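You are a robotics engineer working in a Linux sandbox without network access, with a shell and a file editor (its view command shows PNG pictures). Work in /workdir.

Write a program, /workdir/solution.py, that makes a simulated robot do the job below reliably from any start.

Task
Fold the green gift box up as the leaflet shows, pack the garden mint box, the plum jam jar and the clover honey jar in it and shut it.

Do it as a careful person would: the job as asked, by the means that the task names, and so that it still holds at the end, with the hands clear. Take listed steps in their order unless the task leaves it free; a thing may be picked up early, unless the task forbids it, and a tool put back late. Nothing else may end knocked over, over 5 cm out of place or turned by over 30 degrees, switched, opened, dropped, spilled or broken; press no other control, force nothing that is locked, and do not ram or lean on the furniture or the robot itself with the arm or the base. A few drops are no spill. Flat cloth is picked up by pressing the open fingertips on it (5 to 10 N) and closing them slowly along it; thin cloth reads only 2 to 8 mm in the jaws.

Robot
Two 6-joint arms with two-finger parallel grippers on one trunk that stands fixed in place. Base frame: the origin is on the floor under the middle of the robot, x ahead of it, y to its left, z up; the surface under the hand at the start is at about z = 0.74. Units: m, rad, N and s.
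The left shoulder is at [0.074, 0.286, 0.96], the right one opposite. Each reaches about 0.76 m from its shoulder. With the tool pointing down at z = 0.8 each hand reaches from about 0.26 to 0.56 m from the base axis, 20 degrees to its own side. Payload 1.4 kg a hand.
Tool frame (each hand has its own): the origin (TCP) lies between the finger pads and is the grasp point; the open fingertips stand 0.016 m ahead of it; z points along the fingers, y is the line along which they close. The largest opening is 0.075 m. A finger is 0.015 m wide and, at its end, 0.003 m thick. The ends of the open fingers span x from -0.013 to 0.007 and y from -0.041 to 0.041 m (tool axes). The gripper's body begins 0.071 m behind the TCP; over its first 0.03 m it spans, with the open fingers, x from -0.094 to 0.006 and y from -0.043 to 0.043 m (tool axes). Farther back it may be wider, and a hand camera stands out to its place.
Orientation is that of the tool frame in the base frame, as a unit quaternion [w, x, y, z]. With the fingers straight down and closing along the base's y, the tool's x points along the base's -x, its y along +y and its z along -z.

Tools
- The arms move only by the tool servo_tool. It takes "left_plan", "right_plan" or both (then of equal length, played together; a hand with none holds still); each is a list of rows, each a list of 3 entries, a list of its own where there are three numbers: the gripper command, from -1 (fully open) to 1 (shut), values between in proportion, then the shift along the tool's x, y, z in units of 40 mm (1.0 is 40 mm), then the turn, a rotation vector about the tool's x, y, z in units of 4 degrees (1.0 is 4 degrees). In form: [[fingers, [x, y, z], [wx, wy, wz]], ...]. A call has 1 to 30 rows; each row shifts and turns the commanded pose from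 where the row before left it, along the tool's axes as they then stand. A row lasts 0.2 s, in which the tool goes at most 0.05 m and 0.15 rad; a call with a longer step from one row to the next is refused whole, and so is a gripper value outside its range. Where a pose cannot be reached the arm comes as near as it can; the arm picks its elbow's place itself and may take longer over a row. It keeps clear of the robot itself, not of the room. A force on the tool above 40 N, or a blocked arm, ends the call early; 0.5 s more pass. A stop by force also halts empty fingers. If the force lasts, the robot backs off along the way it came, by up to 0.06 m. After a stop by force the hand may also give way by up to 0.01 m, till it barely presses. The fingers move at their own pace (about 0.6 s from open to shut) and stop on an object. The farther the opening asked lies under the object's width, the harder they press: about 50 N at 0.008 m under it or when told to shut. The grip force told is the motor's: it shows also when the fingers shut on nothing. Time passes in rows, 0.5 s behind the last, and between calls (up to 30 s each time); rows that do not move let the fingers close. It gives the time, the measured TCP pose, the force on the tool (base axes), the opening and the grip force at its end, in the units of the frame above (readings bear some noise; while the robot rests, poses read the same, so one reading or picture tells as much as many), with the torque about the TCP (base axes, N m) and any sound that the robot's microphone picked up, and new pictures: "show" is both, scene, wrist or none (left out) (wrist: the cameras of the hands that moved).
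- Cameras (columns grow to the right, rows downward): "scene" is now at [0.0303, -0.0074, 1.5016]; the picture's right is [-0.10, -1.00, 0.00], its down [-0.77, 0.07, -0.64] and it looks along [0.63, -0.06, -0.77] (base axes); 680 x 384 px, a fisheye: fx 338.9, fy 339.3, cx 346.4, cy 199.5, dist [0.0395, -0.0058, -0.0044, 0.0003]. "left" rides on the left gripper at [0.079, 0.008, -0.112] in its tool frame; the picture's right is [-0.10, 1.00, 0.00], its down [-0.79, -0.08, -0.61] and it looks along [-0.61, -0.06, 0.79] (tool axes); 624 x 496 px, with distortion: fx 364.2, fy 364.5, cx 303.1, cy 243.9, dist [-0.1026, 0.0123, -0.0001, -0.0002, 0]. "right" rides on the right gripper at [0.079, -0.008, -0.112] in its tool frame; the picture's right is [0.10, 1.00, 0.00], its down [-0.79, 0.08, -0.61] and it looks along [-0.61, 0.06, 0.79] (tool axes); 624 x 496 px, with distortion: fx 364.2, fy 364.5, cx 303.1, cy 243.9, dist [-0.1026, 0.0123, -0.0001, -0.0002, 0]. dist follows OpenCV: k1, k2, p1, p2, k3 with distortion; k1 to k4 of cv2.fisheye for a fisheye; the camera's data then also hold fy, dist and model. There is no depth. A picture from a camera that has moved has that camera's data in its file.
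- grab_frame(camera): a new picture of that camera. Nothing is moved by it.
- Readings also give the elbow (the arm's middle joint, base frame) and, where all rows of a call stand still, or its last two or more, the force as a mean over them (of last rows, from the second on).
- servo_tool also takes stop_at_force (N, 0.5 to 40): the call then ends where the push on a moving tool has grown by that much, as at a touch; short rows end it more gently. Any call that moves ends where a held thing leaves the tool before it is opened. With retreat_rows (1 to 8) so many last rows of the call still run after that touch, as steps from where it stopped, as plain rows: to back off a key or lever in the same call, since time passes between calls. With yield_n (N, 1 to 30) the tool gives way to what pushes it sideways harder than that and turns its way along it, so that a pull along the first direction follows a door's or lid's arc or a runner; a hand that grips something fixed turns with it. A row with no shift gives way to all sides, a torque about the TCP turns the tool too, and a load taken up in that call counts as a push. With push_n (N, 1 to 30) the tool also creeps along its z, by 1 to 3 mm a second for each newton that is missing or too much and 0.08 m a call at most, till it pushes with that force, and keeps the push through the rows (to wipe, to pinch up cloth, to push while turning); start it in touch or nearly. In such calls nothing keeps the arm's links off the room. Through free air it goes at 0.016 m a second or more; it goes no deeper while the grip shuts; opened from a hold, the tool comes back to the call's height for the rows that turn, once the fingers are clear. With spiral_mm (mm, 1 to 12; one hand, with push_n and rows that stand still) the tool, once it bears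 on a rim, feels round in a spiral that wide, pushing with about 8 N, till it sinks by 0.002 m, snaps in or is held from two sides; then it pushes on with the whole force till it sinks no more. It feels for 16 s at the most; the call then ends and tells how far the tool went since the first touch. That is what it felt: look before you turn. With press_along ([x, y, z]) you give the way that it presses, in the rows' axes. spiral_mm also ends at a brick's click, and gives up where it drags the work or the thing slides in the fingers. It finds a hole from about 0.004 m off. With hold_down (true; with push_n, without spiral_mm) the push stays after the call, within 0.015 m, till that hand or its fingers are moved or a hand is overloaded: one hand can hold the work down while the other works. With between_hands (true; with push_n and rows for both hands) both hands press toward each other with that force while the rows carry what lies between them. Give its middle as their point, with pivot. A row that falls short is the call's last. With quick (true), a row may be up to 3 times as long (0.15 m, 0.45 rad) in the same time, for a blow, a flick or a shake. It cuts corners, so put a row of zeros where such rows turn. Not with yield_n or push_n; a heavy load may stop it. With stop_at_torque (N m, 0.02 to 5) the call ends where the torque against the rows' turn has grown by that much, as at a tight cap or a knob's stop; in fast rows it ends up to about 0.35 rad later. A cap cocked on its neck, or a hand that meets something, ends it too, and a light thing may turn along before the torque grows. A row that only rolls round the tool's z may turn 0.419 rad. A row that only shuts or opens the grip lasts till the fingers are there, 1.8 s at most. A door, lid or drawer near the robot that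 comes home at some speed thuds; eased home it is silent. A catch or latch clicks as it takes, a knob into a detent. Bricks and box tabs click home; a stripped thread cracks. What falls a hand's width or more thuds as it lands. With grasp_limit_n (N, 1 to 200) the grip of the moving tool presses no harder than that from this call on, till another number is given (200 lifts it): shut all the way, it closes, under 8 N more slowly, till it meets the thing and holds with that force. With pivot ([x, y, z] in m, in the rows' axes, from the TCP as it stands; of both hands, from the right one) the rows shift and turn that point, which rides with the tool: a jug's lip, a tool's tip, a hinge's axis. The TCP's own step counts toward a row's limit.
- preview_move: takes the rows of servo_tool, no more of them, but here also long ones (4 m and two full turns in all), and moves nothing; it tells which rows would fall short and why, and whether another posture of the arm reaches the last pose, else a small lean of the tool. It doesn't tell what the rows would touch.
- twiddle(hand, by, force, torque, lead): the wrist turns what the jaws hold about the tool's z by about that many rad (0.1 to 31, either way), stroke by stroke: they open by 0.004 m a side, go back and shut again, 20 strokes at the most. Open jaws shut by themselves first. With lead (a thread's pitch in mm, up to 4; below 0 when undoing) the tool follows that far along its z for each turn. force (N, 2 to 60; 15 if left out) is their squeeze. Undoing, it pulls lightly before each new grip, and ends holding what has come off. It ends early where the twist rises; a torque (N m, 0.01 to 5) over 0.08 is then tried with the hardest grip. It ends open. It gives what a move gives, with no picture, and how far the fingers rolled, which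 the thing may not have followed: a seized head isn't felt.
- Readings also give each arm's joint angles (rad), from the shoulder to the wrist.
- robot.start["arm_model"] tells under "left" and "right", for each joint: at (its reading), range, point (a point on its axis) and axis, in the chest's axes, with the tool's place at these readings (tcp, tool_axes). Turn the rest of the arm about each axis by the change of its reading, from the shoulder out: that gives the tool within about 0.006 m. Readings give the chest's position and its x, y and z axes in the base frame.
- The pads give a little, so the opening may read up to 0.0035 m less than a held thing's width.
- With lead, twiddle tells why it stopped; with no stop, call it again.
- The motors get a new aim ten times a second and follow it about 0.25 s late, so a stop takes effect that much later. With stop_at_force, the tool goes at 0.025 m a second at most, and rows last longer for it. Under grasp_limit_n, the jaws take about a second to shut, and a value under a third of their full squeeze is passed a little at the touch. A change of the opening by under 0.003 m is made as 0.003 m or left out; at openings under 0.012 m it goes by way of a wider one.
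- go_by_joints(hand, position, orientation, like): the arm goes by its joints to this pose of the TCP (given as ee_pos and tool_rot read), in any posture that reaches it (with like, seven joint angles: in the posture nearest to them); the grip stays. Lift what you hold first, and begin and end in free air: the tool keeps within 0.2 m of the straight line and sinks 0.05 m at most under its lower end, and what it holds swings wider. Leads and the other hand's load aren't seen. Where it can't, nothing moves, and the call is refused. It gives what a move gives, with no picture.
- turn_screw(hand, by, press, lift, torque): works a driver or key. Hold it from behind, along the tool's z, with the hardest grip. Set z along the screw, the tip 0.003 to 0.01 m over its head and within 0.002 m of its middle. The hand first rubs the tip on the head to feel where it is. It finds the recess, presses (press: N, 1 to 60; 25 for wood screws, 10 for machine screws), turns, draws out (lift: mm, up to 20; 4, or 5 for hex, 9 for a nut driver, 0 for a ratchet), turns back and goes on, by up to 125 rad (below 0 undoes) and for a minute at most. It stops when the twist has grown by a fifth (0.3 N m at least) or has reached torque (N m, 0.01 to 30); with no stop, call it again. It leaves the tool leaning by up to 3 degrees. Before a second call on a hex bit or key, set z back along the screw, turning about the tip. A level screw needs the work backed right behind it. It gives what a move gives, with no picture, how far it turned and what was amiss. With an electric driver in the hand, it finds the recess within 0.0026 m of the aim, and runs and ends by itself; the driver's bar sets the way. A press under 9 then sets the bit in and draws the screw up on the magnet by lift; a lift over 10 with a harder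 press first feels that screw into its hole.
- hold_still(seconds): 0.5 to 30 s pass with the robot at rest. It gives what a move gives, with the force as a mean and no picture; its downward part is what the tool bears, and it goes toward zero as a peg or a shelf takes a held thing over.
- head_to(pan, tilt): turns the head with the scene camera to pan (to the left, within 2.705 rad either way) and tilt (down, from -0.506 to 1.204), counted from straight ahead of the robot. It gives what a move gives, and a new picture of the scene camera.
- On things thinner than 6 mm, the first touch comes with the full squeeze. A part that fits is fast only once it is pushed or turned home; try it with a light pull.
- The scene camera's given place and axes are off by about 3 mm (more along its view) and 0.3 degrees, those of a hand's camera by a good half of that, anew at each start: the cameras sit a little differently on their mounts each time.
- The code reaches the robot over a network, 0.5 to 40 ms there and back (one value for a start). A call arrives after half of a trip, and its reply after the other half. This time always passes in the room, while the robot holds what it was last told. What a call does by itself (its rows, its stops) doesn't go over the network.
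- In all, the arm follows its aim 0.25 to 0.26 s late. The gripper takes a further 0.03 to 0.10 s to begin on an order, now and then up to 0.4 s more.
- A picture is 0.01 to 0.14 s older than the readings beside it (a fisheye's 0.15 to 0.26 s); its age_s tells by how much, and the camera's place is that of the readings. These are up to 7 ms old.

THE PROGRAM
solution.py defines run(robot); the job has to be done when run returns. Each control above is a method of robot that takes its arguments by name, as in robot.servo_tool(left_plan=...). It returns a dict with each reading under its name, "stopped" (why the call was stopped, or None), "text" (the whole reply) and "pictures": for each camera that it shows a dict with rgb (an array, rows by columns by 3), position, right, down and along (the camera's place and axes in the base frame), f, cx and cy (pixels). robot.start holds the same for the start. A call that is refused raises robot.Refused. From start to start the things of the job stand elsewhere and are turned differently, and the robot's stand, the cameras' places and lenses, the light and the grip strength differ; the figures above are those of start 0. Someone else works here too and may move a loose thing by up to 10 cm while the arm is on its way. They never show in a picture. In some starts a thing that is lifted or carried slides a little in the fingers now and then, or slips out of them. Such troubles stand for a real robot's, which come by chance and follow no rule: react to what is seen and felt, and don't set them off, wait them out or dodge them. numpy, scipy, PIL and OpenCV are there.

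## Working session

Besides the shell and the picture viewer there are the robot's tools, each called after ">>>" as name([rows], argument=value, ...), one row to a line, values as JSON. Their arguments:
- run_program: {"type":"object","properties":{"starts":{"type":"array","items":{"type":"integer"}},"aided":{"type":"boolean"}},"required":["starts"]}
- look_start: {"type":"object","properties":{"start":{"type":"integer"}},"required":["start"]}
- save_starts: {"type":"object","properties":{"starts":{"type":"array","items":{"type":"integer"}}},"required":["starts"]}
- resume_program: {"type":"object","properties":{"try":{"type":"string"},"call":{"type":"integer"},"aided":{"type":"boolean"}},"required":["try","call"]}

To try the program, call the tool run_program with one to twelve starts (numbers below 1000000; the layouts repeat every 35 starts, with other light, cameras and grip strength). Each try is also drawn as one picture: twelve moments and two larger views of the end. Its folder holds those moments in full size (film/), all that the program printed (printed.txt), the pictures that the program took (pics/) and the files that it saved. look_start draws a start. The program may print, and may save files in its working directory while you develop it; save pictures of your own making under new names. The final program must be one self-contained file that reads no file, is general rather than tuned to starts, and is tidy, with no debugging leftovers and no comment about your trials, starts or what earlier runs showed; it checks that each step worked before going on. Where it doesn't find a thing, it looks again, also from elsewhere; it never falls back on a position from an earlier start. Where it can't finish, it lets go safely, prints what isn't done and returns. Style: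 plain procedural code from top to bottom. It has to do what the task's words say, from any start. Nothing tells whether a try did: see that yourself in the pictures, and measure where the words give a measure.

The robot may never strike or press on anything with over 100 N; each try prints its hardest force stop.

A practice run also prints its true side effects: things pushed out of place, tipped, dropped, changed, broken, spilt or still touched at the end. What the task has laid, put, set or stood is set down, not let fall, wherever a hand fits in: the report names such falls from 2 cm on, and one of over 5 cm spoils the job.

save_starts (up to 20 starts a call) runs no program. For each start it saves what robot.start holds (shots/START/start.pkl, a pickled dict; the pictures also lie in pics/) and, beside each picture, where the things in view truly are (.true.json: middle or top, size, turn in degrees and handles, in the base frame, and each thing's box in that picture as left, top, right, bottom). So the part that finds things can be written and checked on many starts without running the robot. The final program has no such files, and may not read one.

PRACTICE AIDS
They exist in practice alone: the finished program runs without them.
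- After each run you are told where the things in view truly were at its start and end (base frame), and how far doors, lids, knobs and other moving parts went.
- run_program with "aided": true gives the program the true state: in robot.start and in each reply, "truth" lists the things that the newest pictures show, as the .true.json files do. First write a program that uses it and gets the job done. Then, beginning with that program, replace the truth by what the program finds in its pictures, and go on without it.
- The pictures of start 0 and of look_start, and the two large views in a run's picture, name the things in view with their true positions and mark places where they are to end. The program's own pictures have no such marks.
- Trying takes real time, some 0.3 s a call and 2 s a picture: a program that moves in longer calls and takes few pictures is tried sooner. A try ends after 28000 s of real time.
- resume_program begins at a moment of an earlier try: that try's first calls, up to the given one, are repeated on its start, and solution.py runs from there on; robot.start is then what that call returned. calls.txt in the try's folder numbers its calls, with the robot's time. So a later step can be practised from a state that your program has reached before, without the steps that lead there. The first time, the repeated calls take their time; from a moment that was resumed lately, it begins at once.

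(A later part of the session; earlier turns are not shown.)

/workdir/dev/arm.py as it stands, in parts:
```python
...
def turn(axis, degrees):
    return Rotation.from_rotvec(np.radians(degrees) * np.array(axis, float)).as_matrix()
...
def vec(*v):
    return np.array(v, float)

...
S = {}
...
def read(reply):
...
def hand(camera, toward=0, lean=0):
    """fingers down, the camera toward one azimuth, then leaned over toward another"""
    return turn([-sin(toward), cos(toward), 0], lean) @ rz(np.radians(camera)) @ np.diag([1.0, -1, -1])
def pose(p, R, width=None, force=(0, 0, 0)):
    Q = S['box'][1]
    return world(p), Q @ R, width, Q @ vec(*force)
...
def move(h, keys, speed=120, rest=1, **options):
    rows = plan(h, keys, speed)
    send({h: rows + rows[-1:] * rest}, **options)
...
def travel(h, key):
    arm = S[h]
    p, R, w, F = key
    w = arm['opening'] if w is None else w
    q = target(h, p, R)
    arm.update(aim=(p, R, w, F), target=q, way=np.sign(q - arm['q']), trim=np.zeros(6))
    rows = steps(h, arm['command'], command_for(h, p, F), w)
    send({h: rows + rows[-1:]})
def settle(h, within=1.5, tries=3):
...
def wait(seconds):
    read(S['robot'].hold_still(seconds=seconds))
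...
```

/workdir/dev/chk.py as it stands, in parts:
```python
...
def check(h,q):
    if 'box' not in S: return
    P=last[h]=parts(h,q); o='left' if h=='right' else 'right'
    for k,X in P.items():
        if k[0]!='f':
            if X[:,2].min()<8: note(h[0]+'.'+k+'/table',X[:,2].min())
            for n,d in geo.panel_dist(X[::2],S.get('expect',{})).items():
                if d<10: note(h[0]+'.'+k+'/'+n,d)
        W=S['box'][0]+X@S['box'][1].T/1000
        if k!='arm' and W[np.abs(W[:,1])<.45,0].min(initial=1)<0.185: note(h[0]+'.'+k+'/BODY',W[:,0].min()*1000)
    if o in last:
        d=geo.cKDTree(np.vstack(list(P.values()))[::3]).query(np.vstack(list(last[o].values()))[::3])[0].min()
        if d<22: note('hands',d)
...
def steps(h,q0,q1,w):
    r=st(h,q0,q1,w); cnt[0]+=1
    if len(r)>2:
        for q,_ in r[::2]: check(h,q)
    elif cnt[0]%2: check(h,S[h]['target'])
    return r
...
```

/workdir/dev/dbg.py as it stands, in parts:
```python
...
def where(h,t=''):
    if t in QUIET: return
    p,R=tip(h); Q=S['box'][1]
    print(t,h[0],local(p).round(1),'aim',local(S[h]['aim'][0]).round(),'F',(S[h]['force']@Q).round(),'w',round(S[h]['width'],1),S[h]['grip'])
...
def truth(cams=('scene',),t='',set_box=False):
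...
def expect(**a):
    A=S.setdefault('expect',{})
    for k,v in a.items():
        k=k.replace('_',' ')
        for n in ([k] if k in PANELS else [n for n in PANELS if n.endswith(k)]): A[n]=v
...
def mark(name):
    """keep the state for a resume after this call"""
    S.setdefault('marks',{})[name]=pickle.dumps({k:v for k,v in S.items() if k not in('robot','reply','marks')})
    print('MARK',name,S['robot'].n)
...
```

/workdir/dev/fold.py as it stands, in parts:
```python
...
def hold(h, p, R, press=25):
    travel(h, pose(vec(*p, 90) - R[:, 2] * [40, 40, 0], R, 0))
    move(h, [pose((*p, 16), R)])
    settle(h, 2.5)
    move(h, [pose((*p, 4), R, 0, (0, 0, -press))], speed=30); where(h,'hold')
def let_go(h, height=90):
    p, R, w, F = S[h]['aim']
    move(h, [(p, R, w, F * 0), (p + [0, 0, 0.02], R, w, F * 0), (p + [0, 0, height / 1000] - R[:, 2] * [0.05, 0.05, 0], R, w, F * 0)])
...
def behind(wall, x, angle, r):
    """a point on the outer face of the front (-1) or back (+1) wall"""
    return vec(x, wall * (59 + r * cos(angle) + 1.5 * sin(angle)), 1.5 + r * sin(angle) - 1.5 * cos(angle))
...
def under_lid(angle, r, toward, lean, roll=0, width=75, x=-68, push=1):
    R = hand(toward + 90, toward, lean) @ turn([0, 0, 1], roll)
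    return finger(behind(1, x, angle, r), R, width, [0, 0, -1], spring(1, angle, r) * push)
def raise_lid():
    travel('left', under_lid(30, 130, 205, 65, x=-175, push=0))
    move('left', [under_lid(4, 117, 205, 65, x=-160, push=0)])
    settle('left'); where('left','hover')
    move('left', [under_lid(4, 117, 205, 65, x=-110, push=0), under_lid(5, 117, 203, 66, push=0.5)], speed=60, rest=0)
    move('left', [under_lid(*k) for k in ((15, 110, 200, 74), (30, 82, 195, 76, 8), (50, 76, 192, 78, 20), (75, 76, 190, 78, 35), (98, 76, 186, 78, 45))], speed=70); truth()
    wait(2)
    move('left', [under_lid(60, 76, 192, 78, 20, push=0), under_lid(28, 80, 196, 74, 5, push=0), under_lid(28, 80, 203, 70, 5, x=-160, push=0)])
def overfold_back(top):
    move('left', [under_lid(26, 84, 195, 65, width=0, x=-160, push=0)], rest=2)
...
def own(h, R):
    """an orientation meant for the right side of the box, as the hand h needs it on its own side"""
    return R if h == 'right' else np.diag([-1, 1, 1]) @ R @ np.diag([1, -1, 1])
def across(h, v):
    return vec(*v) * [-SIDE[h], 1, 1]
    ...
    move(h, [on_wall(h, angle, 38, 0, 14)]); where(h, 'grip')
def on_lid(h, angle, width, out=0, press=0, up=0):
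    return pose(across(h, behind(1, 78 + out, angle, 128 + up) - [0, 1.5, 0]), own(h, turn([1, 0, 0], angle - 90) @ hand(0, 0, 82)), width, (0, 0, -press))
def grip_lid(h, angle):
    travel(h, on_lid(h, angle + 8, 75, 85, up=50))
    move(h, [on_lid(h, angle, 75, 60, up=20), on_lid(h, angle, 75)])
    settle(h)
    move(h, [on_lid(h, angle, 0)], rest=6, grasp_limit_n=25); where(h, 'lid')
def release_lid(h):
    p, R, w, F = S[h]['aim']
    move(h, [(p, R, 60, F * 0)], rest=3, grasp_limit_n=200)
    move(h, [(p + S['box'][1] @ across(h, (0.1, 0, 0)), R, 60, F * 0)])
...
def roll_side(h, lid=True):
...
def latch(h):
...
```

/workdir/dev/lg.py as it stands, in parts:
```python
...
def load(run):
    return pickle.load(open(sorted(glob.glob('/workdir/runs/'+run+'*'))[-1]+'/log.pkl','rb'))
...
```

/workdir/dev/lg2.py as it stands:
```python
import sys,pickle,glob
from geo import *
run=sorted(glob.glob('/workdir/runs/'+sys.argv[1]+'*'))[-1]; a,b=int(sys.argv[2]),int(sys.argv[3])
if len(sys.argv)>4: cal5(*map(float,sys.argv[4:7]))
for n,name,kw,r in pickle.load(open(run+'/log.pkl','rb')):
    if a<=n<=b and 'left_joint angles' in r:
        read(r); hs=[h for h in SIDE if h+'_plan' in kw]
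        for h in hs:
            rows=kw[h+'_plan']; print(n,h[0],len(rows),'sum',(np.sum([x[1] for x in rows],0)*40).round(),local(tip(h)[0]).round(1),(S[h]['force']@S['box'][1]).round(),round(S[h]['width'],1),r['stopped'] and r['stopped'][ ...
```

View /workdir/dev/t.jpg

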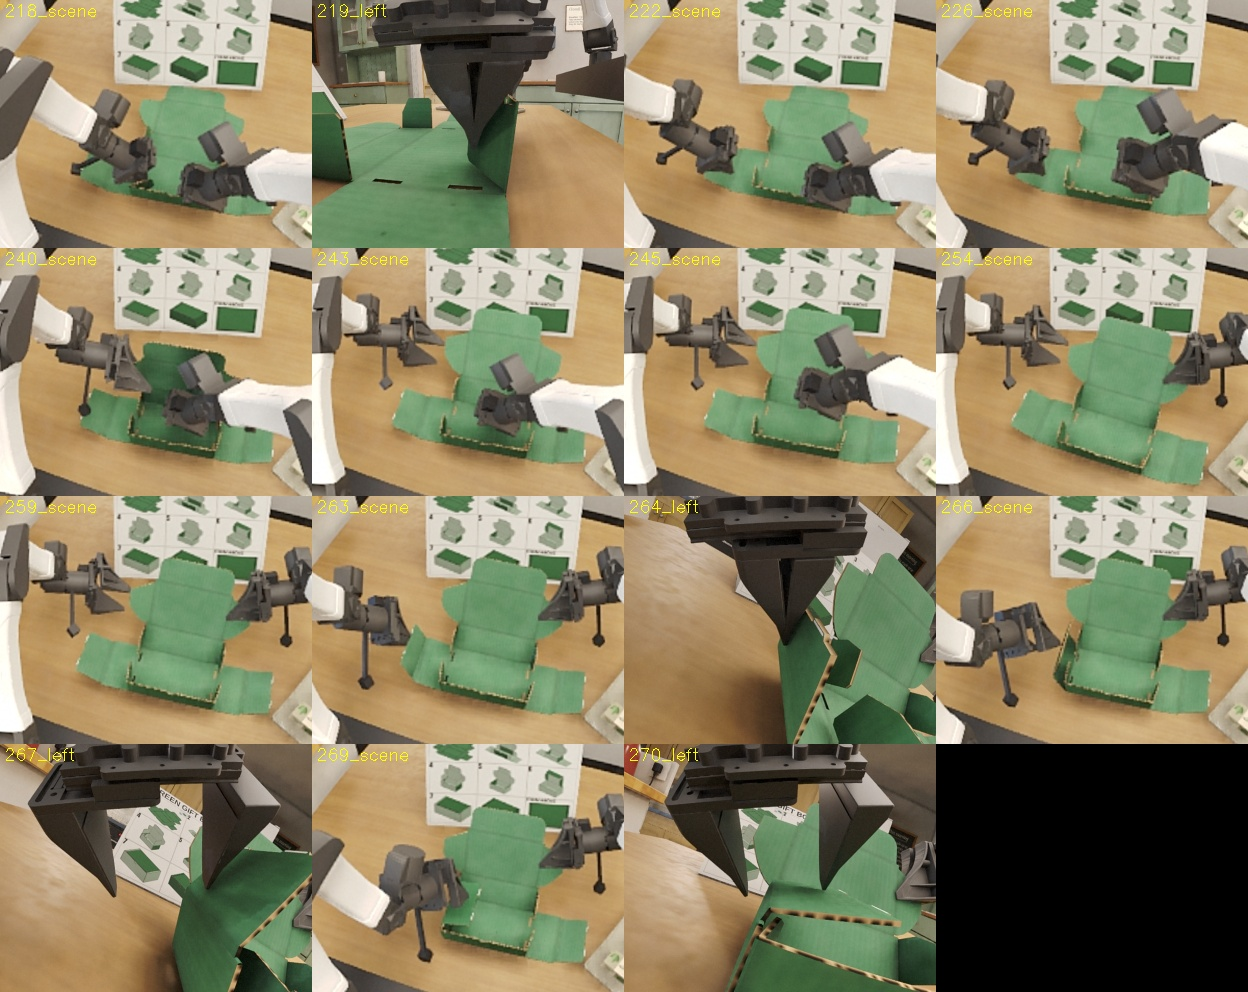

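```bash
cd /workdir/dev && W=150 ./pr 059 | sed -n '2,12p'; python3 - <<'E'
import pickle
for n,name,kw,r in pickle.load(open('/workdir/runs/059_start5/log.pkl','rb')):
    if n in (155,156,157,158,159,160) : print(n,name,[l[:230] for l in r['text'].split('\n')[:2] if not l.startswith(('time','left_'))])
E
```

```text
 T #3 ([0.372, 0.163, 0.742], -83.0, 0) F=22.7 liw=26.4 llw=18.9
squeeze l [-124.4 79.9 2.4] aim [-121. 86. 3.] F [-2. -2. 16.] w 56.6 12.5
tilt l [-109. 79.7 25.2] aim [-106. 86. 28.] F [-3. 1. 17.] w 50.2 11.5
squeeze l [-122.7 80.9 2.7] aim [-117. 86. 3.] F [-2. -2. 17.] w 51.6 8.2
tilt l [-95.9 78.4 6.9] aim [-104. 86. 26.] F [-1. 1. 13.] w 6.8 24.5
 T rel #23 ([0.37, 0.164, 0.742], -80.0, 0) F=22.6 lbe=72.6 liw=26.3 llw=18.9
grip l [-110.5 94.1 21.8] aim [-112. 97. 24.] F [-0. 1. -2.] w 0.2 0.1
over l [-80. 78.5 3.6] aim [-71. 97. 16.] F [-3. -4. 8.] w 0.0 0.1
 T #34 ([0.373, 0.122, 0.742], -83.0, 0) F=22.6 lbe=91.3 liw=26.3 llw=18.9
squeeze l [119.4 85.3 1.6] aim [119. 86. 3.] F [3. 1. 14.] w 57.4 11.1
tilt l [103.7 86.4 22.4] aim [103. 86. 28.] F [-0. -2. 19.] w 50.8 7.9
155 servo_tool []
156 servo_tool []
157 servo_tool []
158 servo_tool []
159 servo_tool []
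160 servo_tool []
```

```bash
cd /workdir/dev && python3 - <<'E'
s=open('fold.py').read()
i=s.index('def on_lid'); j=s.index('def release_lid')
s=s[:i]+'''def on_lid(h, angle, width, out=0, press=0, up=0):
    R = turn([1, 0, 0], max(angle, 70) - 90) @ hand(0, 0, 68)
    return pose(across(h, behind(1, 78 + out, angle, 128 + up) - [0, 1.5, 0]), own(h, R), width, (0, 0, -press))
def grip_lid(h, angle):
    travel(h, on_lid(h, angle + 6, 75, 85, up=25))
    move(h, [on_lid(h, angle - 4, 75, 70), on_lid(h, angle - 4, 75)])
    move(h, [on_lid(h, 62, 36), on_lid(h, 76, 16)], speed=80)
    settle(h); truth()
    move(h, [on_lid(h, 76, 0)], rest=5, grasp_limit_n=25); where(h, 'lid')
'''+s[j:]
open('fold.py','w').write(s)
E
cat > e32.py <<'E'
def main(robot):
    expect(back=41)
    hold('left',(-15,5),own('left',hand(0,-20,33)))
    grip_lid('right',41); move('right',[on_lid('right',76,0,press=6)]); truth(set_box=True); expect(back=76)
    let_go('left')
    p,R,w,F=S['right']['aim']; move('right',[(p+[0.03,0.045,0],R,w,F)],speed=50); settle('right'); truth(set_box=True)
    mark('h')
    roll_side('left'); expect(back=88)
    mark('q')
    latch('left')
    mark('l')
E
./mk e32.py 059 b
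```

```text
sim time 51
travel:206<grip_lid hands 15
main:516 r.plate/right wing 1, r.plate/tuck 10
roll_side:409<main r.plate/right wing 1
latch:421<main l.plate/left front ear 9
latch:422<main l.plate/left front ear 9
UNREACHABLE right [163. 163. 112.] [ 0.21  1.44  0.24  1.41 -1.26 -1.21]
UNREACHABLE right [156. 162.  95.] [ 0.22  1.47  0.24  1.35 -1.26 -1.17]
UNREACHABLE right [148. 161.  77.] [ 0.24  1.5   0.24  1.28 -1.26 -1.13]
UNREACHABLE right [125. 161.  77.] [ 0.28  1.5   0.24  1.17 -1.25 -1.02]
UNREACHABLE right [101. 161.  77.] [ 0.32  1.51  0.24  1.07 -1.25 -0.91]
UNREACHABLE right [ 78. 161.  77.] [ 0.36  1.51  0.24  0.97 -1.23 -0.81]
UNREACHABLE right [ 78. 150.  86.] [ 0.36  1.49  0.24  0.98 -1.23 -0.8 ]
resume 059_start5 213
```

```bash
cd /workdir/dev && python3 - <<'E'
s=open('fold.py').read()
s=s.replace("R = turn([1, 0, 0], max(angle, 70) - 90) @ hand(0, 0, 68)","R = turn([0, 0, 1], np.interp(angle, [45, 70], [-20, 0])) @ turn([1, 0, 0], max(angle, 70) - 90) @ hand(0, 0, 68)")
s=s.replace("""    travel(h, on_lid(h, angle + 6, 75, 85, up=25))
    move(h, [on_lid(h, angle - 4, 75, 70), on_lid(h, angle - 4, 75)])
    move(h, [on_lid(h, 62, 36), on_lid(h, 76, 16)], speed=80)""","""    travel(h, on_lid(h, angle + 10, 75, 90, up=20))
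    move(h, [on_lid(h, angle, 75, 75, up=-10), on_lid(h, angle, 75, 8, up=-10)])
    move(h, [on_lid(h, 62, 40, 4, up=-5), on_lid(h, 76, 16)], speed=80)""")
open('fold.py','w').write(s)
E
./mk e32.py 059 b
```

```text
sim time 51
travel:206<grip_lid hands 21
main:516 r.plate/right wing 1, r.plate/tuck 10
roll_side:409<main r.plate/right wing 0
latch:421<main l.plate/left front ear 9
latch:422<main l.plate/left front ear 9
resume 059_start5 213
```

>>> resume_program(try="059_start5", call=213, aided=true)

```text
start 5: the program ran to its end; ended at 373 s after 22 calls; force stops 0; side effects: none; picture: runs/060_start5/film.png
truly, at the start (base frame, m): green gift box middle [0.359, 0.138, 0.741], turned -82.0 degrees; garden mint box middle [0.359, -0.195, 0.758], turned 62.0 degrees; green gift box inside top [0.363, 0.138, 0.743], turned -82.0 degrees; plum jam jar middle [0.505, -0.274, 0.764], turned 62.0 degrees; clover honey jar middle [0.432, -0.234, 0.764], turned 62.0 degrees; green gift box front wall middle [0.27, 0.125, 0.741], turned to 0.0 degrees (shut 90.0, open 0.0); green gift box right front ear middle [0.288, 0.005, 0.741], turned to -0.0 degrees (shut 90.0, open 0.0); green gift box right outer wall middle [0.378, 0.009, 0.741], turned to -0.0 degrees (shut 90.0, open 0.0); green gift box right wall top middle [0.383, -0.026, 0.741], turned to 0.0 degrees (shut 90.0, open 0.0); green gift box back wall middle [0.449, 0.151, 0.741], turned to -0.0 degrees (shut 90.0, open 0.0); preserves tray middle [0.43, -0.233, 0.745], turned 62.0 degrees; green gift box right back ear middle [0.465, 0.03, 0.741], turned to 0.0 degrees (shut 90.0, open 0.0); green gift box right inner wall middle [0.388, -0.06, 0.741], turned to 0.0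 degrees (shut 90.0, open 0.0); green gift box left front ear middle [0.253, 0.245, 0.741], turned to -0.0 degrees (shut 90.0, open 0.0); green gift box left outer wall middle [0.34, 0.266, 0.741], turned to -0.0 degrees (shut 90.0, open 0.0); green gift box left back ear middle [0.43, 0.27, 0.741], turned to 0.0 degrees (shut 90.0, open 0.0)
truly, at the end (base frame, m): garden mint box middle [0.353, -0.229, 0.758], turned 70.0 degrees; clover honey jar middle [0.431, -0.257, 0.764], turned 70.0 degrees; green gift box left inner wall middle [0.3, 0.215, 0.792], turned to 26.1 degrees (shut 90.0, open 0.0); green gift box left wall top middle [0.291, 0.184, 0.782], turned to -0.2 degrees (shut 90.0, open 0.0); green gift box left outer wall middle [0.291, 0.149, 0.783], turned to 1.0 degrees (shut 90.0, open 0.0); green gift box tuck flap middle [0.541, 0.022, 0.743], turned to -0.4 degrees (shut 90.0, open 0.0); green gift box left lid wing middle [0.455, 0.129, 0.751], turned to 24.3 degrees (shut 90.0, open 0.0); green gift box lid middle [0.456, 0.021, 0.743], turned to 0.7 degrees (shut 90.0, open 0.0); green gift box left front ear middle [0.286, 0.119, 0.832], turned to 80.9 degrees (shut 90.0, open 0.0); green gift box left back ear middle [0.364, 0.115, 0.768], turned to 90.8 degrees (shut 90.0, open 0.0); green gift box back wall middle [0.367, 0.02, 0.744], turned to 42.4 degrees (shut 90.0, open 0.0); green gift box right lid wing middle [0.458, -0.089, 0.746], turned to 0.1 degrees (shut 90.0, open 0.0); green gift box right back ear middle [0.367, -0.076, 0.772], turned to 86.8 degrees (shut 90.0, open 0.0); green gift box front wall middle [0.268, 0.02, 0.85], turned to 83.4 degrees (shut 90.0, open 0.0); box leaflet middle [0.779, 0.199, 0.873], turned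 -77.0 degrees; green gift box right outer wall middle [0.295, -0.111, 0.788], turned to 3.1 degrees (shut 90.0, open 0.0)
truly, parts that move: green gift box front wall turns from 90 (shut) to 0 (open) degrees: 0 at the start, 0 to 140.5 on the way, 83.4 at the end; green gift box right front ear turns from 90 (shut) to 0 (open) degrees: -0 at the start, -12 to 151.6 on the way, 81.8 at the end; green gift box right outer wall turns from 90 (shut) to 0 (open) degrees: -0 at the start, -0 to 3.1 on the way, 3.1 at the end; green gift box right wall top turns from 90 (shut) to 0 (open) degrees: 0 at the start, -0.7 to 0 on the way, -0.7 at the end; green gift box back wall turns from 90 (shut) to 0 (open) degrees: -0 at the start, -0 to 90.9 on the way, 42.4 at the end; green gift box right back ear turns from 90 (shut) to 0 (open) degrees: 0 at the start, 0 to 149 on the way, 86.8 at the end; green gift box right inner wall turns from 90 (shut) to 0 (open) degrees: 0 at the start, 0 to 21.8 on the way, 21.8 at the end; green gift box left front ear turns from 90 (shut) to 0 (open) degrees: -0 at the start, -12 to 152.7 on the way, 80.9 at the end
Traceback (most recent call last):
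  File "solution.py", line 507, in run
    try: main(robot)
         ~~~~^^^^^^^
  File "solution.py", line 518, in main
    roll_side('left'); expect(back=88)
    ~~~~~~~~~^^^^^^^^
  File "solution.py", line 399, in roll_side
    move(h, [side_key(h, edge + [14, 0, -17], 32, 0)]); settle(h); where(h, 'down')
    ~~~~^^^^^^^^^^^^^^^^^^^^^^^^^^^^^^^^^^^^^^^^^^^^^^
  File "solution.py", line 195, in move
    send({h: rows + rows[-1:] * rest}, **options)
    ~~~~^^^^^^^^^^^^^^^^^^^^^^^^^^^^^^^^^^^^^^^^^
  File "solution.py", line 139, in send
    raise RuntimeError(str(reply['stopped']) + ' '.join(l for l in reply['text'].split('\n') if 'reach' in l))
RuntimeError: Noneleft hand out of reach, approached as far as the arm can: row 2 (row 2: the arm would meet the robot's body; short by 0.017 m and 0.0 rad)
```

```bash
cd /workdir/dev && W=190 ./pr 060 | grep -v File | sed -E 's/ (rbe|rfe|riw|llw)=[-0-9.]+//g'
```

```text
== /workdir/runs/060_start5
hold l [-22.1 -5.2 0.1] aim [-15. 5. 4.] F [-5. -5. 31.] w 0.0 37.2
 T #11 ([0.292, 0.019, 0.785], -89.0, 43) B=42.4 lbe=90.8 lfe=80.9 liw=26.1 low=1
lid r [80.1 90.2 123.7] aim [78. 90. 125.] F [-1. 3. -1.] w 0.0 20.6
 T #14 ([0.292, 0.019, 0.785], -89.0, 43) B=42.4 lbe=90.8 lfe=80.9 liw=26.1 low=1
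 T #20 ([0.292, 0.019, 0.785], -89.0, 43) B=42.4 F=83.4 lbe=90.8 lfe=80.9 liw=26.1 low=1
MARK h 20
Traceback (most recent call last):
RuntimeError: Noneleft hand out of reach, approached as far as the arm can: row 2 (row 2: the arm would meet the robot's body; short by 0.017 m and 0.0 rad)
```

```bash
cd /workdir/dev; python3 lg2.py 060 1 11 .387 .121 -85; ls ../runs/060_start5/film | tr '\n' ' '; CROP=180,60,330 python3 sh.py 060 scene 4 0.5 240 999
```

```text
1 l 16 sum [  96. -150.   46.] [-47.9   7.   89.5] [-2.  6. -0.] 0.0 None
2 l 5 sum [22. -6. 83.] [-17.5   5.7  15.5] [-1.  0.  1.] 0.0 None
3 l 2 sum [-18.   5.  -8.] [-14.2   5.3  16.1] [ 0.  2. -0.] 0.0 None
4 l 6 sum [ 69. -52.  28.] [-22.1  -5.2   0.1] [-5. -5. 31.] 0.0 None
5 r 8 sum [  52. -179.  -96.] [174.4 153.4 115.9] [ 0. -3.  1.] 74.2 None
6 r 7 sum [19. 21. 93.] [ 83.4 144.9  78.6] [ 1. -3.  0.] 74.2 None
7 r 6 sum [-47.  81. -14.] [ 78.5  90.8 128.4] [-0.  3. -1.] 16.4 None
8 r 2 sum [ 25. -11.   7.] [ 79.   88.5 124. ] [ 1. -2.  0.] 16.4 None
9 r 2 sum [-10.  -1.   2.] [ 76.8  94.8 129. ] [ 1. -3.  2.] 16.4 None
10 r 2 sum [-19.  10.  -7.] [ 76.5  90.4 126.9] [ 0.  5. -1.] 16.4 None
00_96s.png 01_111s.png 02_135s.png 03_155s.png 04_172s.png 05_204s.png 06_229s.png 07_274s.png 08_307s.png 09_342s.png 10_361s.png 11_373s.png 
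```

View /workdir/dev/t.jpg

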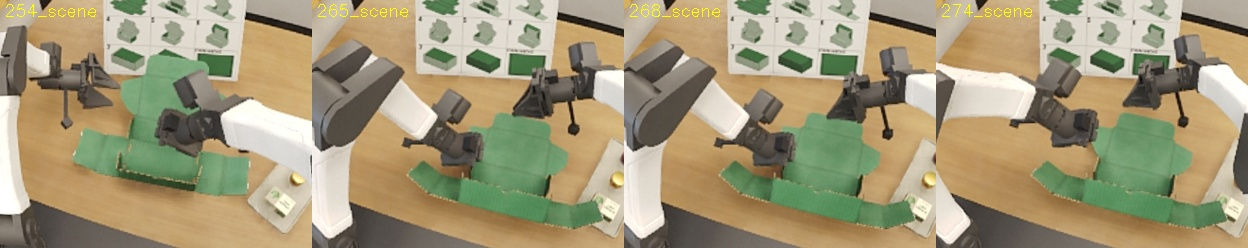

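```bash
cd /workdir/dev
python3 - <<'E'
s=open('chk.py').read()
s=s.replace("""    for k,X in P.items():
        if k[0]!='f':
""","""    fr=sys._getframe(); tr=False
    while fr: tr|=fr.f_code.co_name=='travel'; fr=fr.f_back
    for k,X in P.items():
        if k[0]!='f' or tr:
""").replace("for q,_ in r[::2]: check(h,q)","for q,_ in r: check(h,q)")
open('chk.py','w').write(s)
s=open('fold.py').read()
s=s.replace("""    wait(2)
    move('left', [under_lid(60, 76, 192, 78, 20, push=0), under_lid(28, 80, 196, 74, 5, push=0), under_lid(28, 80, 203, 70, 5, x=-160, push=0)])""","""    wait(8)
    move('left', [under_lid(60, 76, 192, 78, 20, push=0), under_lid(34, 80, 196, 74, 5, push=0), under_lid(34, 80, 203, 70, 5, x=-175, push=0)])""")
s=s.replace("(98, 76, 186, 78, 45))], speed=70)","(95, 76, 186, 78, 45))], speed=70)")
s=s.replace("travel(h, pose(vec(*p, 90) - R[:, 2] * [40, 40, 0], R, 0))","travel(h, pose(vec(*p, 100) - R[:, 2] * [40, 40, 0], R, 0))")
open('fold.py','w').write(s)
E
cat > e32.py <<'E'
def main(robot):
    hold('right',(52,2),hand(0,-10,26))
    raise_lid(); a=truth(set_box=True); B=a.get('B',45); expect(back=B)
    travel('left',pose((-190,20,130),own('left',hand(0,-20,45)),0))
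    hold('left',(-52,2),own('left',hand(0,-10,26)))
    let_go('right',110)
    travel('right',pose((190,20,150),hand(0,-20,50),75))
    mark('b')
    grip_lid('right',B); move('right',[on_lid('right',76,0,press=6)]); truth(set_box=True); expect(back=76)
    let_go('left',110)
    travel('left',pose((-200,0,130),hand(-90,-90,30),0))
    p,R,w,F=S['right']['aim']; move('right',[(p+[0.03,0.045,0],R,w,F)],speed=50); settle('right'); truth(set_box=True)
    mark('h')
    roll_side('left'); expect(back=88)
    mark('q')
    latch('left')
    mark('l')
E
./mk e32.py 059 g
```

```text
sim time 76
hold:286<main r.plate/right front ear 9, hands 0, l.plate/left front ear 10
hold:284<main hands 3
let_go:289<main r.plate/right front ear 9, hands 0, l.plate/left front ear 10
main:522 r.plate/right wing 1, r.plate/tuck 10
roll_side:409<main r.plate/right wing 1
latch:421<main l.plate/left front ear 9
latch:422<main l.plate/left front ear 9
resume 059_start5 195
```

```bash
cd /workdir/dev && ls -la && cat arm.py
```

```text
total 226840
drwxr-xr-x 3 agent agent      4096 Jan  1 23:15 .
drwxr-xr-x 8 agent agent      4096 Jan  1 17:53 ..
-rw-r--r-- 1 agent agent     10379 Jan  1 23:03 arm.py
-rw-r--r-- 1 agent agent      4040 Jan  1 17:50 ba.py
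-rw-r--r-- 1 agent agent      4818 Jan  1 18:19 base.py
-rw-r--r-- 1 agent agent      4578 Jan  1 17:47 blank0.py
-rw-r--r-- 1 agent agent      1359 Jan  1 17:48 blank1.py
-rw-r--r-- 1 agent agent 113598490 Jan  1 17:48 cal.pkl
-rw-r--r-- 1 agent agent 115102539 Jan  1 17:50 cal2.pkl
-rw-r--r-- 1 agent agent       963 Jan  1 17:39 cam.py
-rw-r--r-- 1 agent agent      2833 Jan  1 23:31 chk.py
-rw-r--r-- 1 agent agent      3521 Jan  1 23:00 dbg.py
-rw-r--r-- 1 agent agent      1382 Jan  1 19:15 e12.py
-rw-r--r-- 1 agent agent      1175 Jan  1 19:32 e13.py
-rw-r--r-- 1 agent agent      1326 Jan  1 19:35 e14.py
-rw-r--r-- 1 agent agent      1283 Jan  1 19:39 e15.py
-rw-r--r-- 1 agent agent       770 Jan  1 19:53 e16.py
-rw-r--r-- 1 agent agent       237 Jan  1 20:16 e17.py
-rw-r--r-- 1 agent agent       899 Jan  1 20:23 e18.py
-rw-r--r-- 1 agent agent       563 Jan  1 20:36 e19.py
-rw-r--r-- 1 agent agent       744 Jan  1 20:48 e20.py
-rw-r--r-- 1 agent agent      1691 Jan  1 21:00 e21.py
-rw-r--r-- 1 agent agent       898 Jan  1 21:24 e22.py
-rw-r--r-- 1 agent agent       922 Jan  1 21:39 e23.py
-rw-r--r-- 1 agent agent      1086 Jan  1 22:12 e24.py
-rw-r--r-- 1 agent agent      1024 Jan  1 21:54 e25.py
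-rw-r--r-- 1 agent agent       485 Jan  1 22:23 e26.py
-rw-r--r-- 1 agent agent      1096 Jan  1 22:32 e27.py
-rw-r--r-- 1 agent agent       606 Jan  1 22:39 e28.py
-rw-r--r-- 1 agent agent       485 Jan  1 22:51 e29.py
-rw-r--r-- 1 agent agent      1814 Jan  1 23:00 e30.py
-rw-r--r-- 1 agent agent      1490 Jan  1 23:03 e31.py
-rw-r--r-- 1 agent agent       750 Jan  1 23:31 e32.py
-rw-r--r-- 1 agent agent     11527 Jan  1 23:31 fold.py
-rw-r--r-- 1 agent agent      1873 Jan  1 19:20 g1.py
-rw-r--r-- 1 agent agent       916 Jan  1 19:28 g2.py
-rw-r--r-- 1 agent agent       808 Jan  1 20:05 g3.py
-rw-r--r-- 1 agent agent       982 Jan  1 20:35 g4.py
-rw-r--r-- 1 agent agent       787 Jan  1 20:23 g5.py
-rw-r--r-- 1 agent agent       389 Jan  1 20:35 g6.py
-rw-r--r-- 1 agent agent      1197 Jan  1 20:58 g7.py
-rw-r--r-- 1 agent agent       316 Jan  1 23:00 g8.py
-rw-r--r-- 1 agent agent      3948 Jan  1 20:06 geo.py
-rw-r--r-- 1 agent agent      1285 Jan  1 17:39 kin.py
-rw-r--r-- 1 agent agent      1875 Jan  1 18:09 lay.py
-rw-r--r-- 1 agent agent       317 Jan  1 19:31 lg.py
-rw-r--r-- 1 agent agent       600 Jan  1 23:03 lg2.py
-rw-r--r-- 1 agent agent     38520 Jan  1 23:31 log.pkl
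-rw-r--r-- 1 agent agent     10693 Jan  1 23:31 marks.pkl
-rwxr-xr-x 1 agent agent       722 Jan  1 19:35 mk
-rw-r--r-- 1 agent agent      7229 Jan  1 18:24 motion.py
drwxr-xr-x 2 agent agent      4096 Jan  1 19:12 old
-rw-r--r-- 1 agent agent   1372778 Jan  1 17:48 ortho.png
-rw-r--r-- 1 agent agent      1358 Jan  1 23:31 out.txt
-rwxr-xr-x 1 agent agent       197 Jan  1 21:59 pr
-rw-r--r-- 1 agent agent     39968 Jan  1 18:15 pvx.pkl
-rw-r--r-- 1 agent agent      1213 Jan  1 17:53 sh.py
-rw-r--r-- 1 agent agent    109911 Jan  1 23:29 t.jpg
-rw-r--r-- 1 agent agent    133835 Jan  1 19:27 t.png
-rw-r--r-- 1 agent agent   1600289 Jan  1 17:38 t2.png
-rw-r--r-- 1 agent agent       956 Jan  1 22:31 tabs.py
-rw-r--r-- 1 agent agent      2018 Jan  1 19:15 vis.py
import re
import numpy as np
import cv2
from scipy.spatial.transform import Rotation

# ---------------------------------------------------------------- geometry

def turn(axis, degrees):
    return Rotation.from_rotvec(np.radians(degrees) * np.array(axis, float)).as_matrix()
def from_vector(v):
    return cv2.Rodrigues(np.asarray(v, float))[0]
def to_vector(R):
    return Rotation.from_matrix(R).as_rotvec()
def rx(a):
    return np.array([[1, 0, 0], [0, np.cos(a), -np.sin(a)], [0, np.sin(a), np.cos(a)]])
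def ry(a):
    return np.array([[np.cos(a), 0, np.sin(a)], [0, 1, 0], [-np.sin(a), 0, np.cos(a)]])
def rz(a):
    return np.array([[np.cos(a), -np.sin(a), 0], [np.sin(a), np.cos(a), 0], [0, 0, 1]])
def cos(degrees):
    return np.cos(np.radians(degrees))
def sin(degrees):
    return np.sin(np.radians(degrees))
def vec(*v):
    return np.array(v, float)

# ---------------------------------------------------------------- arms
SIDE = {'left': 1, 'right': -1}
Q_LOW = vec(-2.58, -1.535, 0.035, -1.535, -1.535, -2.059)
Q_HIGH = vec(2.58, 2.059, 3.054, 1.535, 1.535, 2.059)
STIFFNESS = vec(80, 80, 80, 20, 10, 10)
FLANGE = vec(0.044, 0, 0.1663)
TIP = vec(0, 0, 0.016)
S = {}

def shoulder(h):
    return vec(0.06, 0.3 * SIDE[h], 0.96)
def frames(h, q):
    R = rz(q[0])
    points, axes = [shoulder(h)], [R[:, 2]]
    p = points[0] + R @ [0.02, 0, 0]
    for j, link in ((1, [0, 0, 0.264]), (2, [-0.06, 0, 0.245]), (3, [0, 0, 0.074])):
        points.append(p); axes.append(R[:, 1])
        R = R @ ry(q[j]); p = p + R @ link
    points += [p, p]
    axes.append(R[:, 0]); R = R @ rx(q[4]); axes.append(R[:, 2])
    return np.array(points), np.array(axes), R @ rz(q[5])
def fk(h, q):
    points, _, R = frames(h, q)
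    return points[5] + R @ FLANGE, R
def ik(h, p, R):
    w = p - R @ FLANGE - shoulder(h)
    q1 = np.arctan2(w[1], w[0])
    M = rz(-q1) @ R
    phi = np.arctan2(M[0, 2], M[2, 2]) % (2 * np.pi)
    r, z = np.hypot(w[0], w[1]) - 0.02 - 0.074 * np.sin(phi), w[2] - 0.074 * np.cos(phi)
    a, b = 0.264, np.hypot(0.06, 0.245)
    c = (r * r + z * z - a * a - b * b) / (2 * a * b)
    e = np.arccos(np.clip(c, -1, 1))
    q2 = np.arctan2(r, z) - np.arctan2(b * np.sin(e), a + b * np.cos(e))
    q3 = e + np.arctan2(0.06, 0.245)
    q = vec(q1, q2, q3, phi - q2 - q3, np.arcsin(np.clip(-M[1, 2], -1, 1)), np.arctan2(M[1, 0], M[1, 1]))
    return q, min(np.min(q - Q_LOW), np.min(Q_HIGH - q), (1 - c) * 3)
def gravity(h, q):
    P, A, R = frames(h, q)
    centres = np.array([(P[1] + P[2]) / 2, (P[2] + P[3]) / 2, (P[3] + P[5]) / 2, P[5], P[5] + R @ [0.005, 0, 0.09]])
    weights = vec(1.47, 0.98, 0.47, 0.4, 0.55) * 9.81
    torque = np.zeros(6)
    for j in range(1, 6):
        d = weights[j - 1:] @ (centres[j - 1:] - P[j])
        torque[j] = d[0] * A[j, 1] - d[1] * A[j, 0]
    return torque
def joint_error(h, q, cal):
    g = gravity(h, q)
    return cal['offset'] + cal['sag'] * g + cal['play'] * np.tanh(g / 0.1)
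def true_pose(h, q, cal=None):
    cal = cal or S[h]['cal']
    p, R = fk(h, q + joint_error(h, q, cal))
    Q = from_vector(cal['mount'][3:])
    return Q @ (p - shoulder(h)) + shoulder(h) + cal['mount'][:3], Q @ R
def reading_for(h, p, R):
    cal = S[h]['cal']
    Q = from_vector(cal['mount'][3:])
    q, margin = ik(h, Q.T @ (p - shoulder(h) - cal['mount'][:3]) + shoulder(h), Q.T @ R)
    q = q - joint_error(h, q, cal)
    return q, min(margin + 0.03, np.min(q - Q_LOW), np.min(Q_HIGH - q))
def friction(h, q):
    g = gravity(h, q)[1]
    return vec(0.55, 0.6 + 0.18 * abs(g), 1.39, 0.43, 0.19, 0.16) / STIFFNESS, vec(0, -0.04 * g, -0.19, 0, 0, 0) / STIFFNESS
def read(reply):
    for h in SIDE:
        a, s = reply[h + '_joint angles'], -SIDE[h]
        S[h]['q'] = vec(s * a[0], a[1], a[3], a[4], s * (a[5] - np.pi / 2), s * a[6])
        S[h]['force'] = vec(*reply.get(h + '_mean force', reply[h + '_wrist_force']))
        S[h]['width'] = reply[h + '_width'] * 1000
        S[h]['grip'] = reply[h + '_gripper_force']
    S['reply'] = reply
    return reply

# ---------------------------------------------------------------- poses in the box's frame (mm)
def world(p):
    return S['box'][0] + S['box'][1] @ np.asarray(p, float) / 1000
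def local(p):
    return (np.asarray(p) - S['box'][0]) @ S['box'][1] * 1000
def hand(camera, toward=0, lean=0):
    """fingers down, the camera toward one azimuth, then leaned over toward another"""
    return turn([-sin(toward), cos(toward), 0], lean) @ rz(np.radians(camera)) @ np.diag([1.0, -1, -1])
def pose(p, R, width=None, force=(0, 0, 0)):
    Q = S['box'][1]
    return world(p), Q @ R, width, Q @ vec(*force)
def tip(h):
    p, R = true_pose(h, S[h]['q'])
    return p + R @ TIP, R
def target(h, p, R):
    q, margin = reading_for(h, p - R @ TIP, R)
    if margin < 0:
        print('UNREACHABLE', h, local(p).round(), q.round(2))
    return q

def send(plans, **options):
    """plays the rows (joint command and opening) of one hand or both"""
    n = max(len(rows) for rows in plans.values())
    plans = {h: rows + rows[-1:] * (n - len(rows)) for h, rows in plans.items()}
    last = {h: (S[h]['command'], S[h]['opening']) for h in SIDE}
    call = {}
    for h, rows in plans.items():
        p, R = fk(h, S[h]['command'])
        call[h + '_plan'] = []
        for q, width in rows[:30]:
            p2, R2 = fk(h, q)
            call[h + '_plan'].append([float(np.clip(1 - width / 37.5, -1, 1)), (R.T @ (p2 - p) / 0.04).tolist(), (to_vector(R.T @ R2) / np.radians(4)).tolist()])
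            p, R = p2, R2
            S[h]['command'], S[h]['opening'] = q, width
    reply = read(S['robot'].servo_tool(**call, **options))
    if reply['stopped'] or 'out of reach' in reply['text']:
        for h in SIDE:
            S[h]['command'] = S[h]['q']
        if 'left the tool' not in str(reply['stopped']):
            raise RuntimeError(str(reply['stopped']) + ' '.join(l for l in reply['text'].split('\n') if 'reach' in l))
        print('LEFT THE TOOL', reply['stopped'][:30])
        done = min(n - 1, int(re.search(r'row (\d+)', reply['stopped']).group(1)))
        rest = {h: plans[h][done:] if h in plans else [last[h]] for h in SIDE}
        send({h: steps(h, S[h]['q'], *rest[h][0]) + rest[h][1:] for h in SIDE})
    elif n > 30:
        send({h: rows[30:] for h, rows in plans.items()}, **options)
def steps(h, q0, q1, width):
    """rows that take the command from q0 to q1, none longer than a row may be"""
    n = 1
    while True:
        qs = [q0 + (q1 - q0) * i / n for i in range(n + 1)]
        ps = [fk(h, q) for q in qs]
        over = max(max(np.linalg.norm(a[0] - b[0]) / 0.047, np.linalg.norm(to_vector(a[1].T @ b[1])) / 0.143) for a, b in zip(ps, ps[1:]))
        if over <= 1:
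            return [(q, width) for q in qs[1:]]
        n = int(np.ceil(n * over))
def command_for(h, point, force):
    """the joint command that holds the present target against friction and gives this push"""
    arm = S[h]
    P, A, R = frames(h, arm['target'])
    point = point + R @ arm.get('contact', np.zeros(3))
    dead, bias = friction(h, arm['target'])
    lead, levers, size = arm['way'] * dead + bias + arm['trim'], np.cross(A, point - P), np.linalg.norm(force)
    if size > 10:
        felt = np.linalg.lstsq(np.hstack([levers, A]), lead * STIFFNESS, rcond=0.01)[0][:3] @ force / size
        force = force * min(1, (max(size, 26) - felt) / size)
    return np.clip(arm['target'] + lead + levers @ force / STIFFNESS, Q_LOW, Q_HIGH)
def plan(h, keys, speed):
    arm = S[h]
    p0, R0, w0, F0 = arm['aim']
    command, at, rows = arm['command'], arm['q'].copy(), []
    for p, R, w, F in keys:
        w = w0 if w is None else w
        v = to_vector(R0.T @ R)
        n = int(np.ceil(max(1, np.linalg.norm(p - p0) * 5000 / speed, np.linalg.norm(v) / min(0.11, speed / 800), np.linalg.norm(F - F0) / 5)))
        for t in np.arange(1, n + 1) / n:
            point, force = p0 + (p - p0) * t, F0 + (F - F0) * t
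            q = target(h, point, R0 @ from_vector(v * t))
            if force.any():
                arm['way'], at = np.tanh((q - arm['target']) / 0.004), q
                arm['trim'] = arm['trim'] * 0.8
            else:
                moves = np.abs(q - at) > 0.002
                way = np.where(moves, np.sign(q - at), arm['way'])
                arm['trim'] = np.where(way == arm['way'], arm['trim'] * 0.9, 0)
                arm['way'], at = way, np.where(moves, q, at)
            arm['target'] = q
            new = command_for(h, point, force)
            rows += steps(h, command, new, w if w == 0 else w0 + (w - w0) * t)
            command = new
        p0, R0, w0, F0 = p, R, w, F
    arm['aim'] = p0, R0, w0, F0
    return rows
def move(h, keys, speed=120, rest=1, **options):
    rows = plan(h, keys, speed)
    send({h: rows + rows[-1:] * rest}, **options)
def move_both(left, right, speed=120, rest=1, **options):
    plans = {'left': plan('left', left, speed), 'right': plan('right', right, speed)}
    n = max(len(rows) for rows in plans.values()) + rest
    send({h: rows + rows[-1:] * (n - len(rows)) for h, rows in plans.items()}, **options)
def travel(h, key):
    arm = S[h]
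    p, R, w, F = key
    w = arm['opening'] if w is None else w
    q = target(h, p, R)
    arm.update(aim=(p, R, w, F), target=q, way=np.sign(q - arm['q']), trim=np.zeros(6))
    rows = steps(h, arm['command'], command_for(h, p, F), w)
    send({h: rows + rows[-1:]})
def settle(h, within=1.5, tries=3):
    arm = S[h]
    for _ in range(tries):
        if np.linalg.norm(tip(h)[0] - arm['aim'][0]) * 1000 < within:
            return
        error = arm['target'] - arm['q']
        way = np.where(np.abs(error) > 0.0015, np.sign(error), arm['way'])
        arm['trim'] = np.clip(np.where(way * arm['way'] > 0, arm['trim'] + error, 0), -0.06, 0.06)
        arm['way'] = way
        rows = steps(h, arm['command'], command_for(h, arm['aim'][0], arm['aim'][3]), arm['opening'])
        send({h: rows + rows[-1:]})
def wait(seconds):
    read(S['robot'].hold_still(seconds=seconds))
def begin(robot):
    S.update(robot=robot, left={}, right={})
    read(robot.start)
    for h in SIDE:
        S[h].update(command=S[h]['q'], target=S[h]['q'], opening=75, way=np.zeros(6), trim=np.zeros(6),
                    cal=dict(offset=np.zeros(6), sag=np.zeros(6), play=np.zeros(6), mount=np.zeros(6)))
        S[h]['aim'] = (*tip(h), 75, np.zeros(3))
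```

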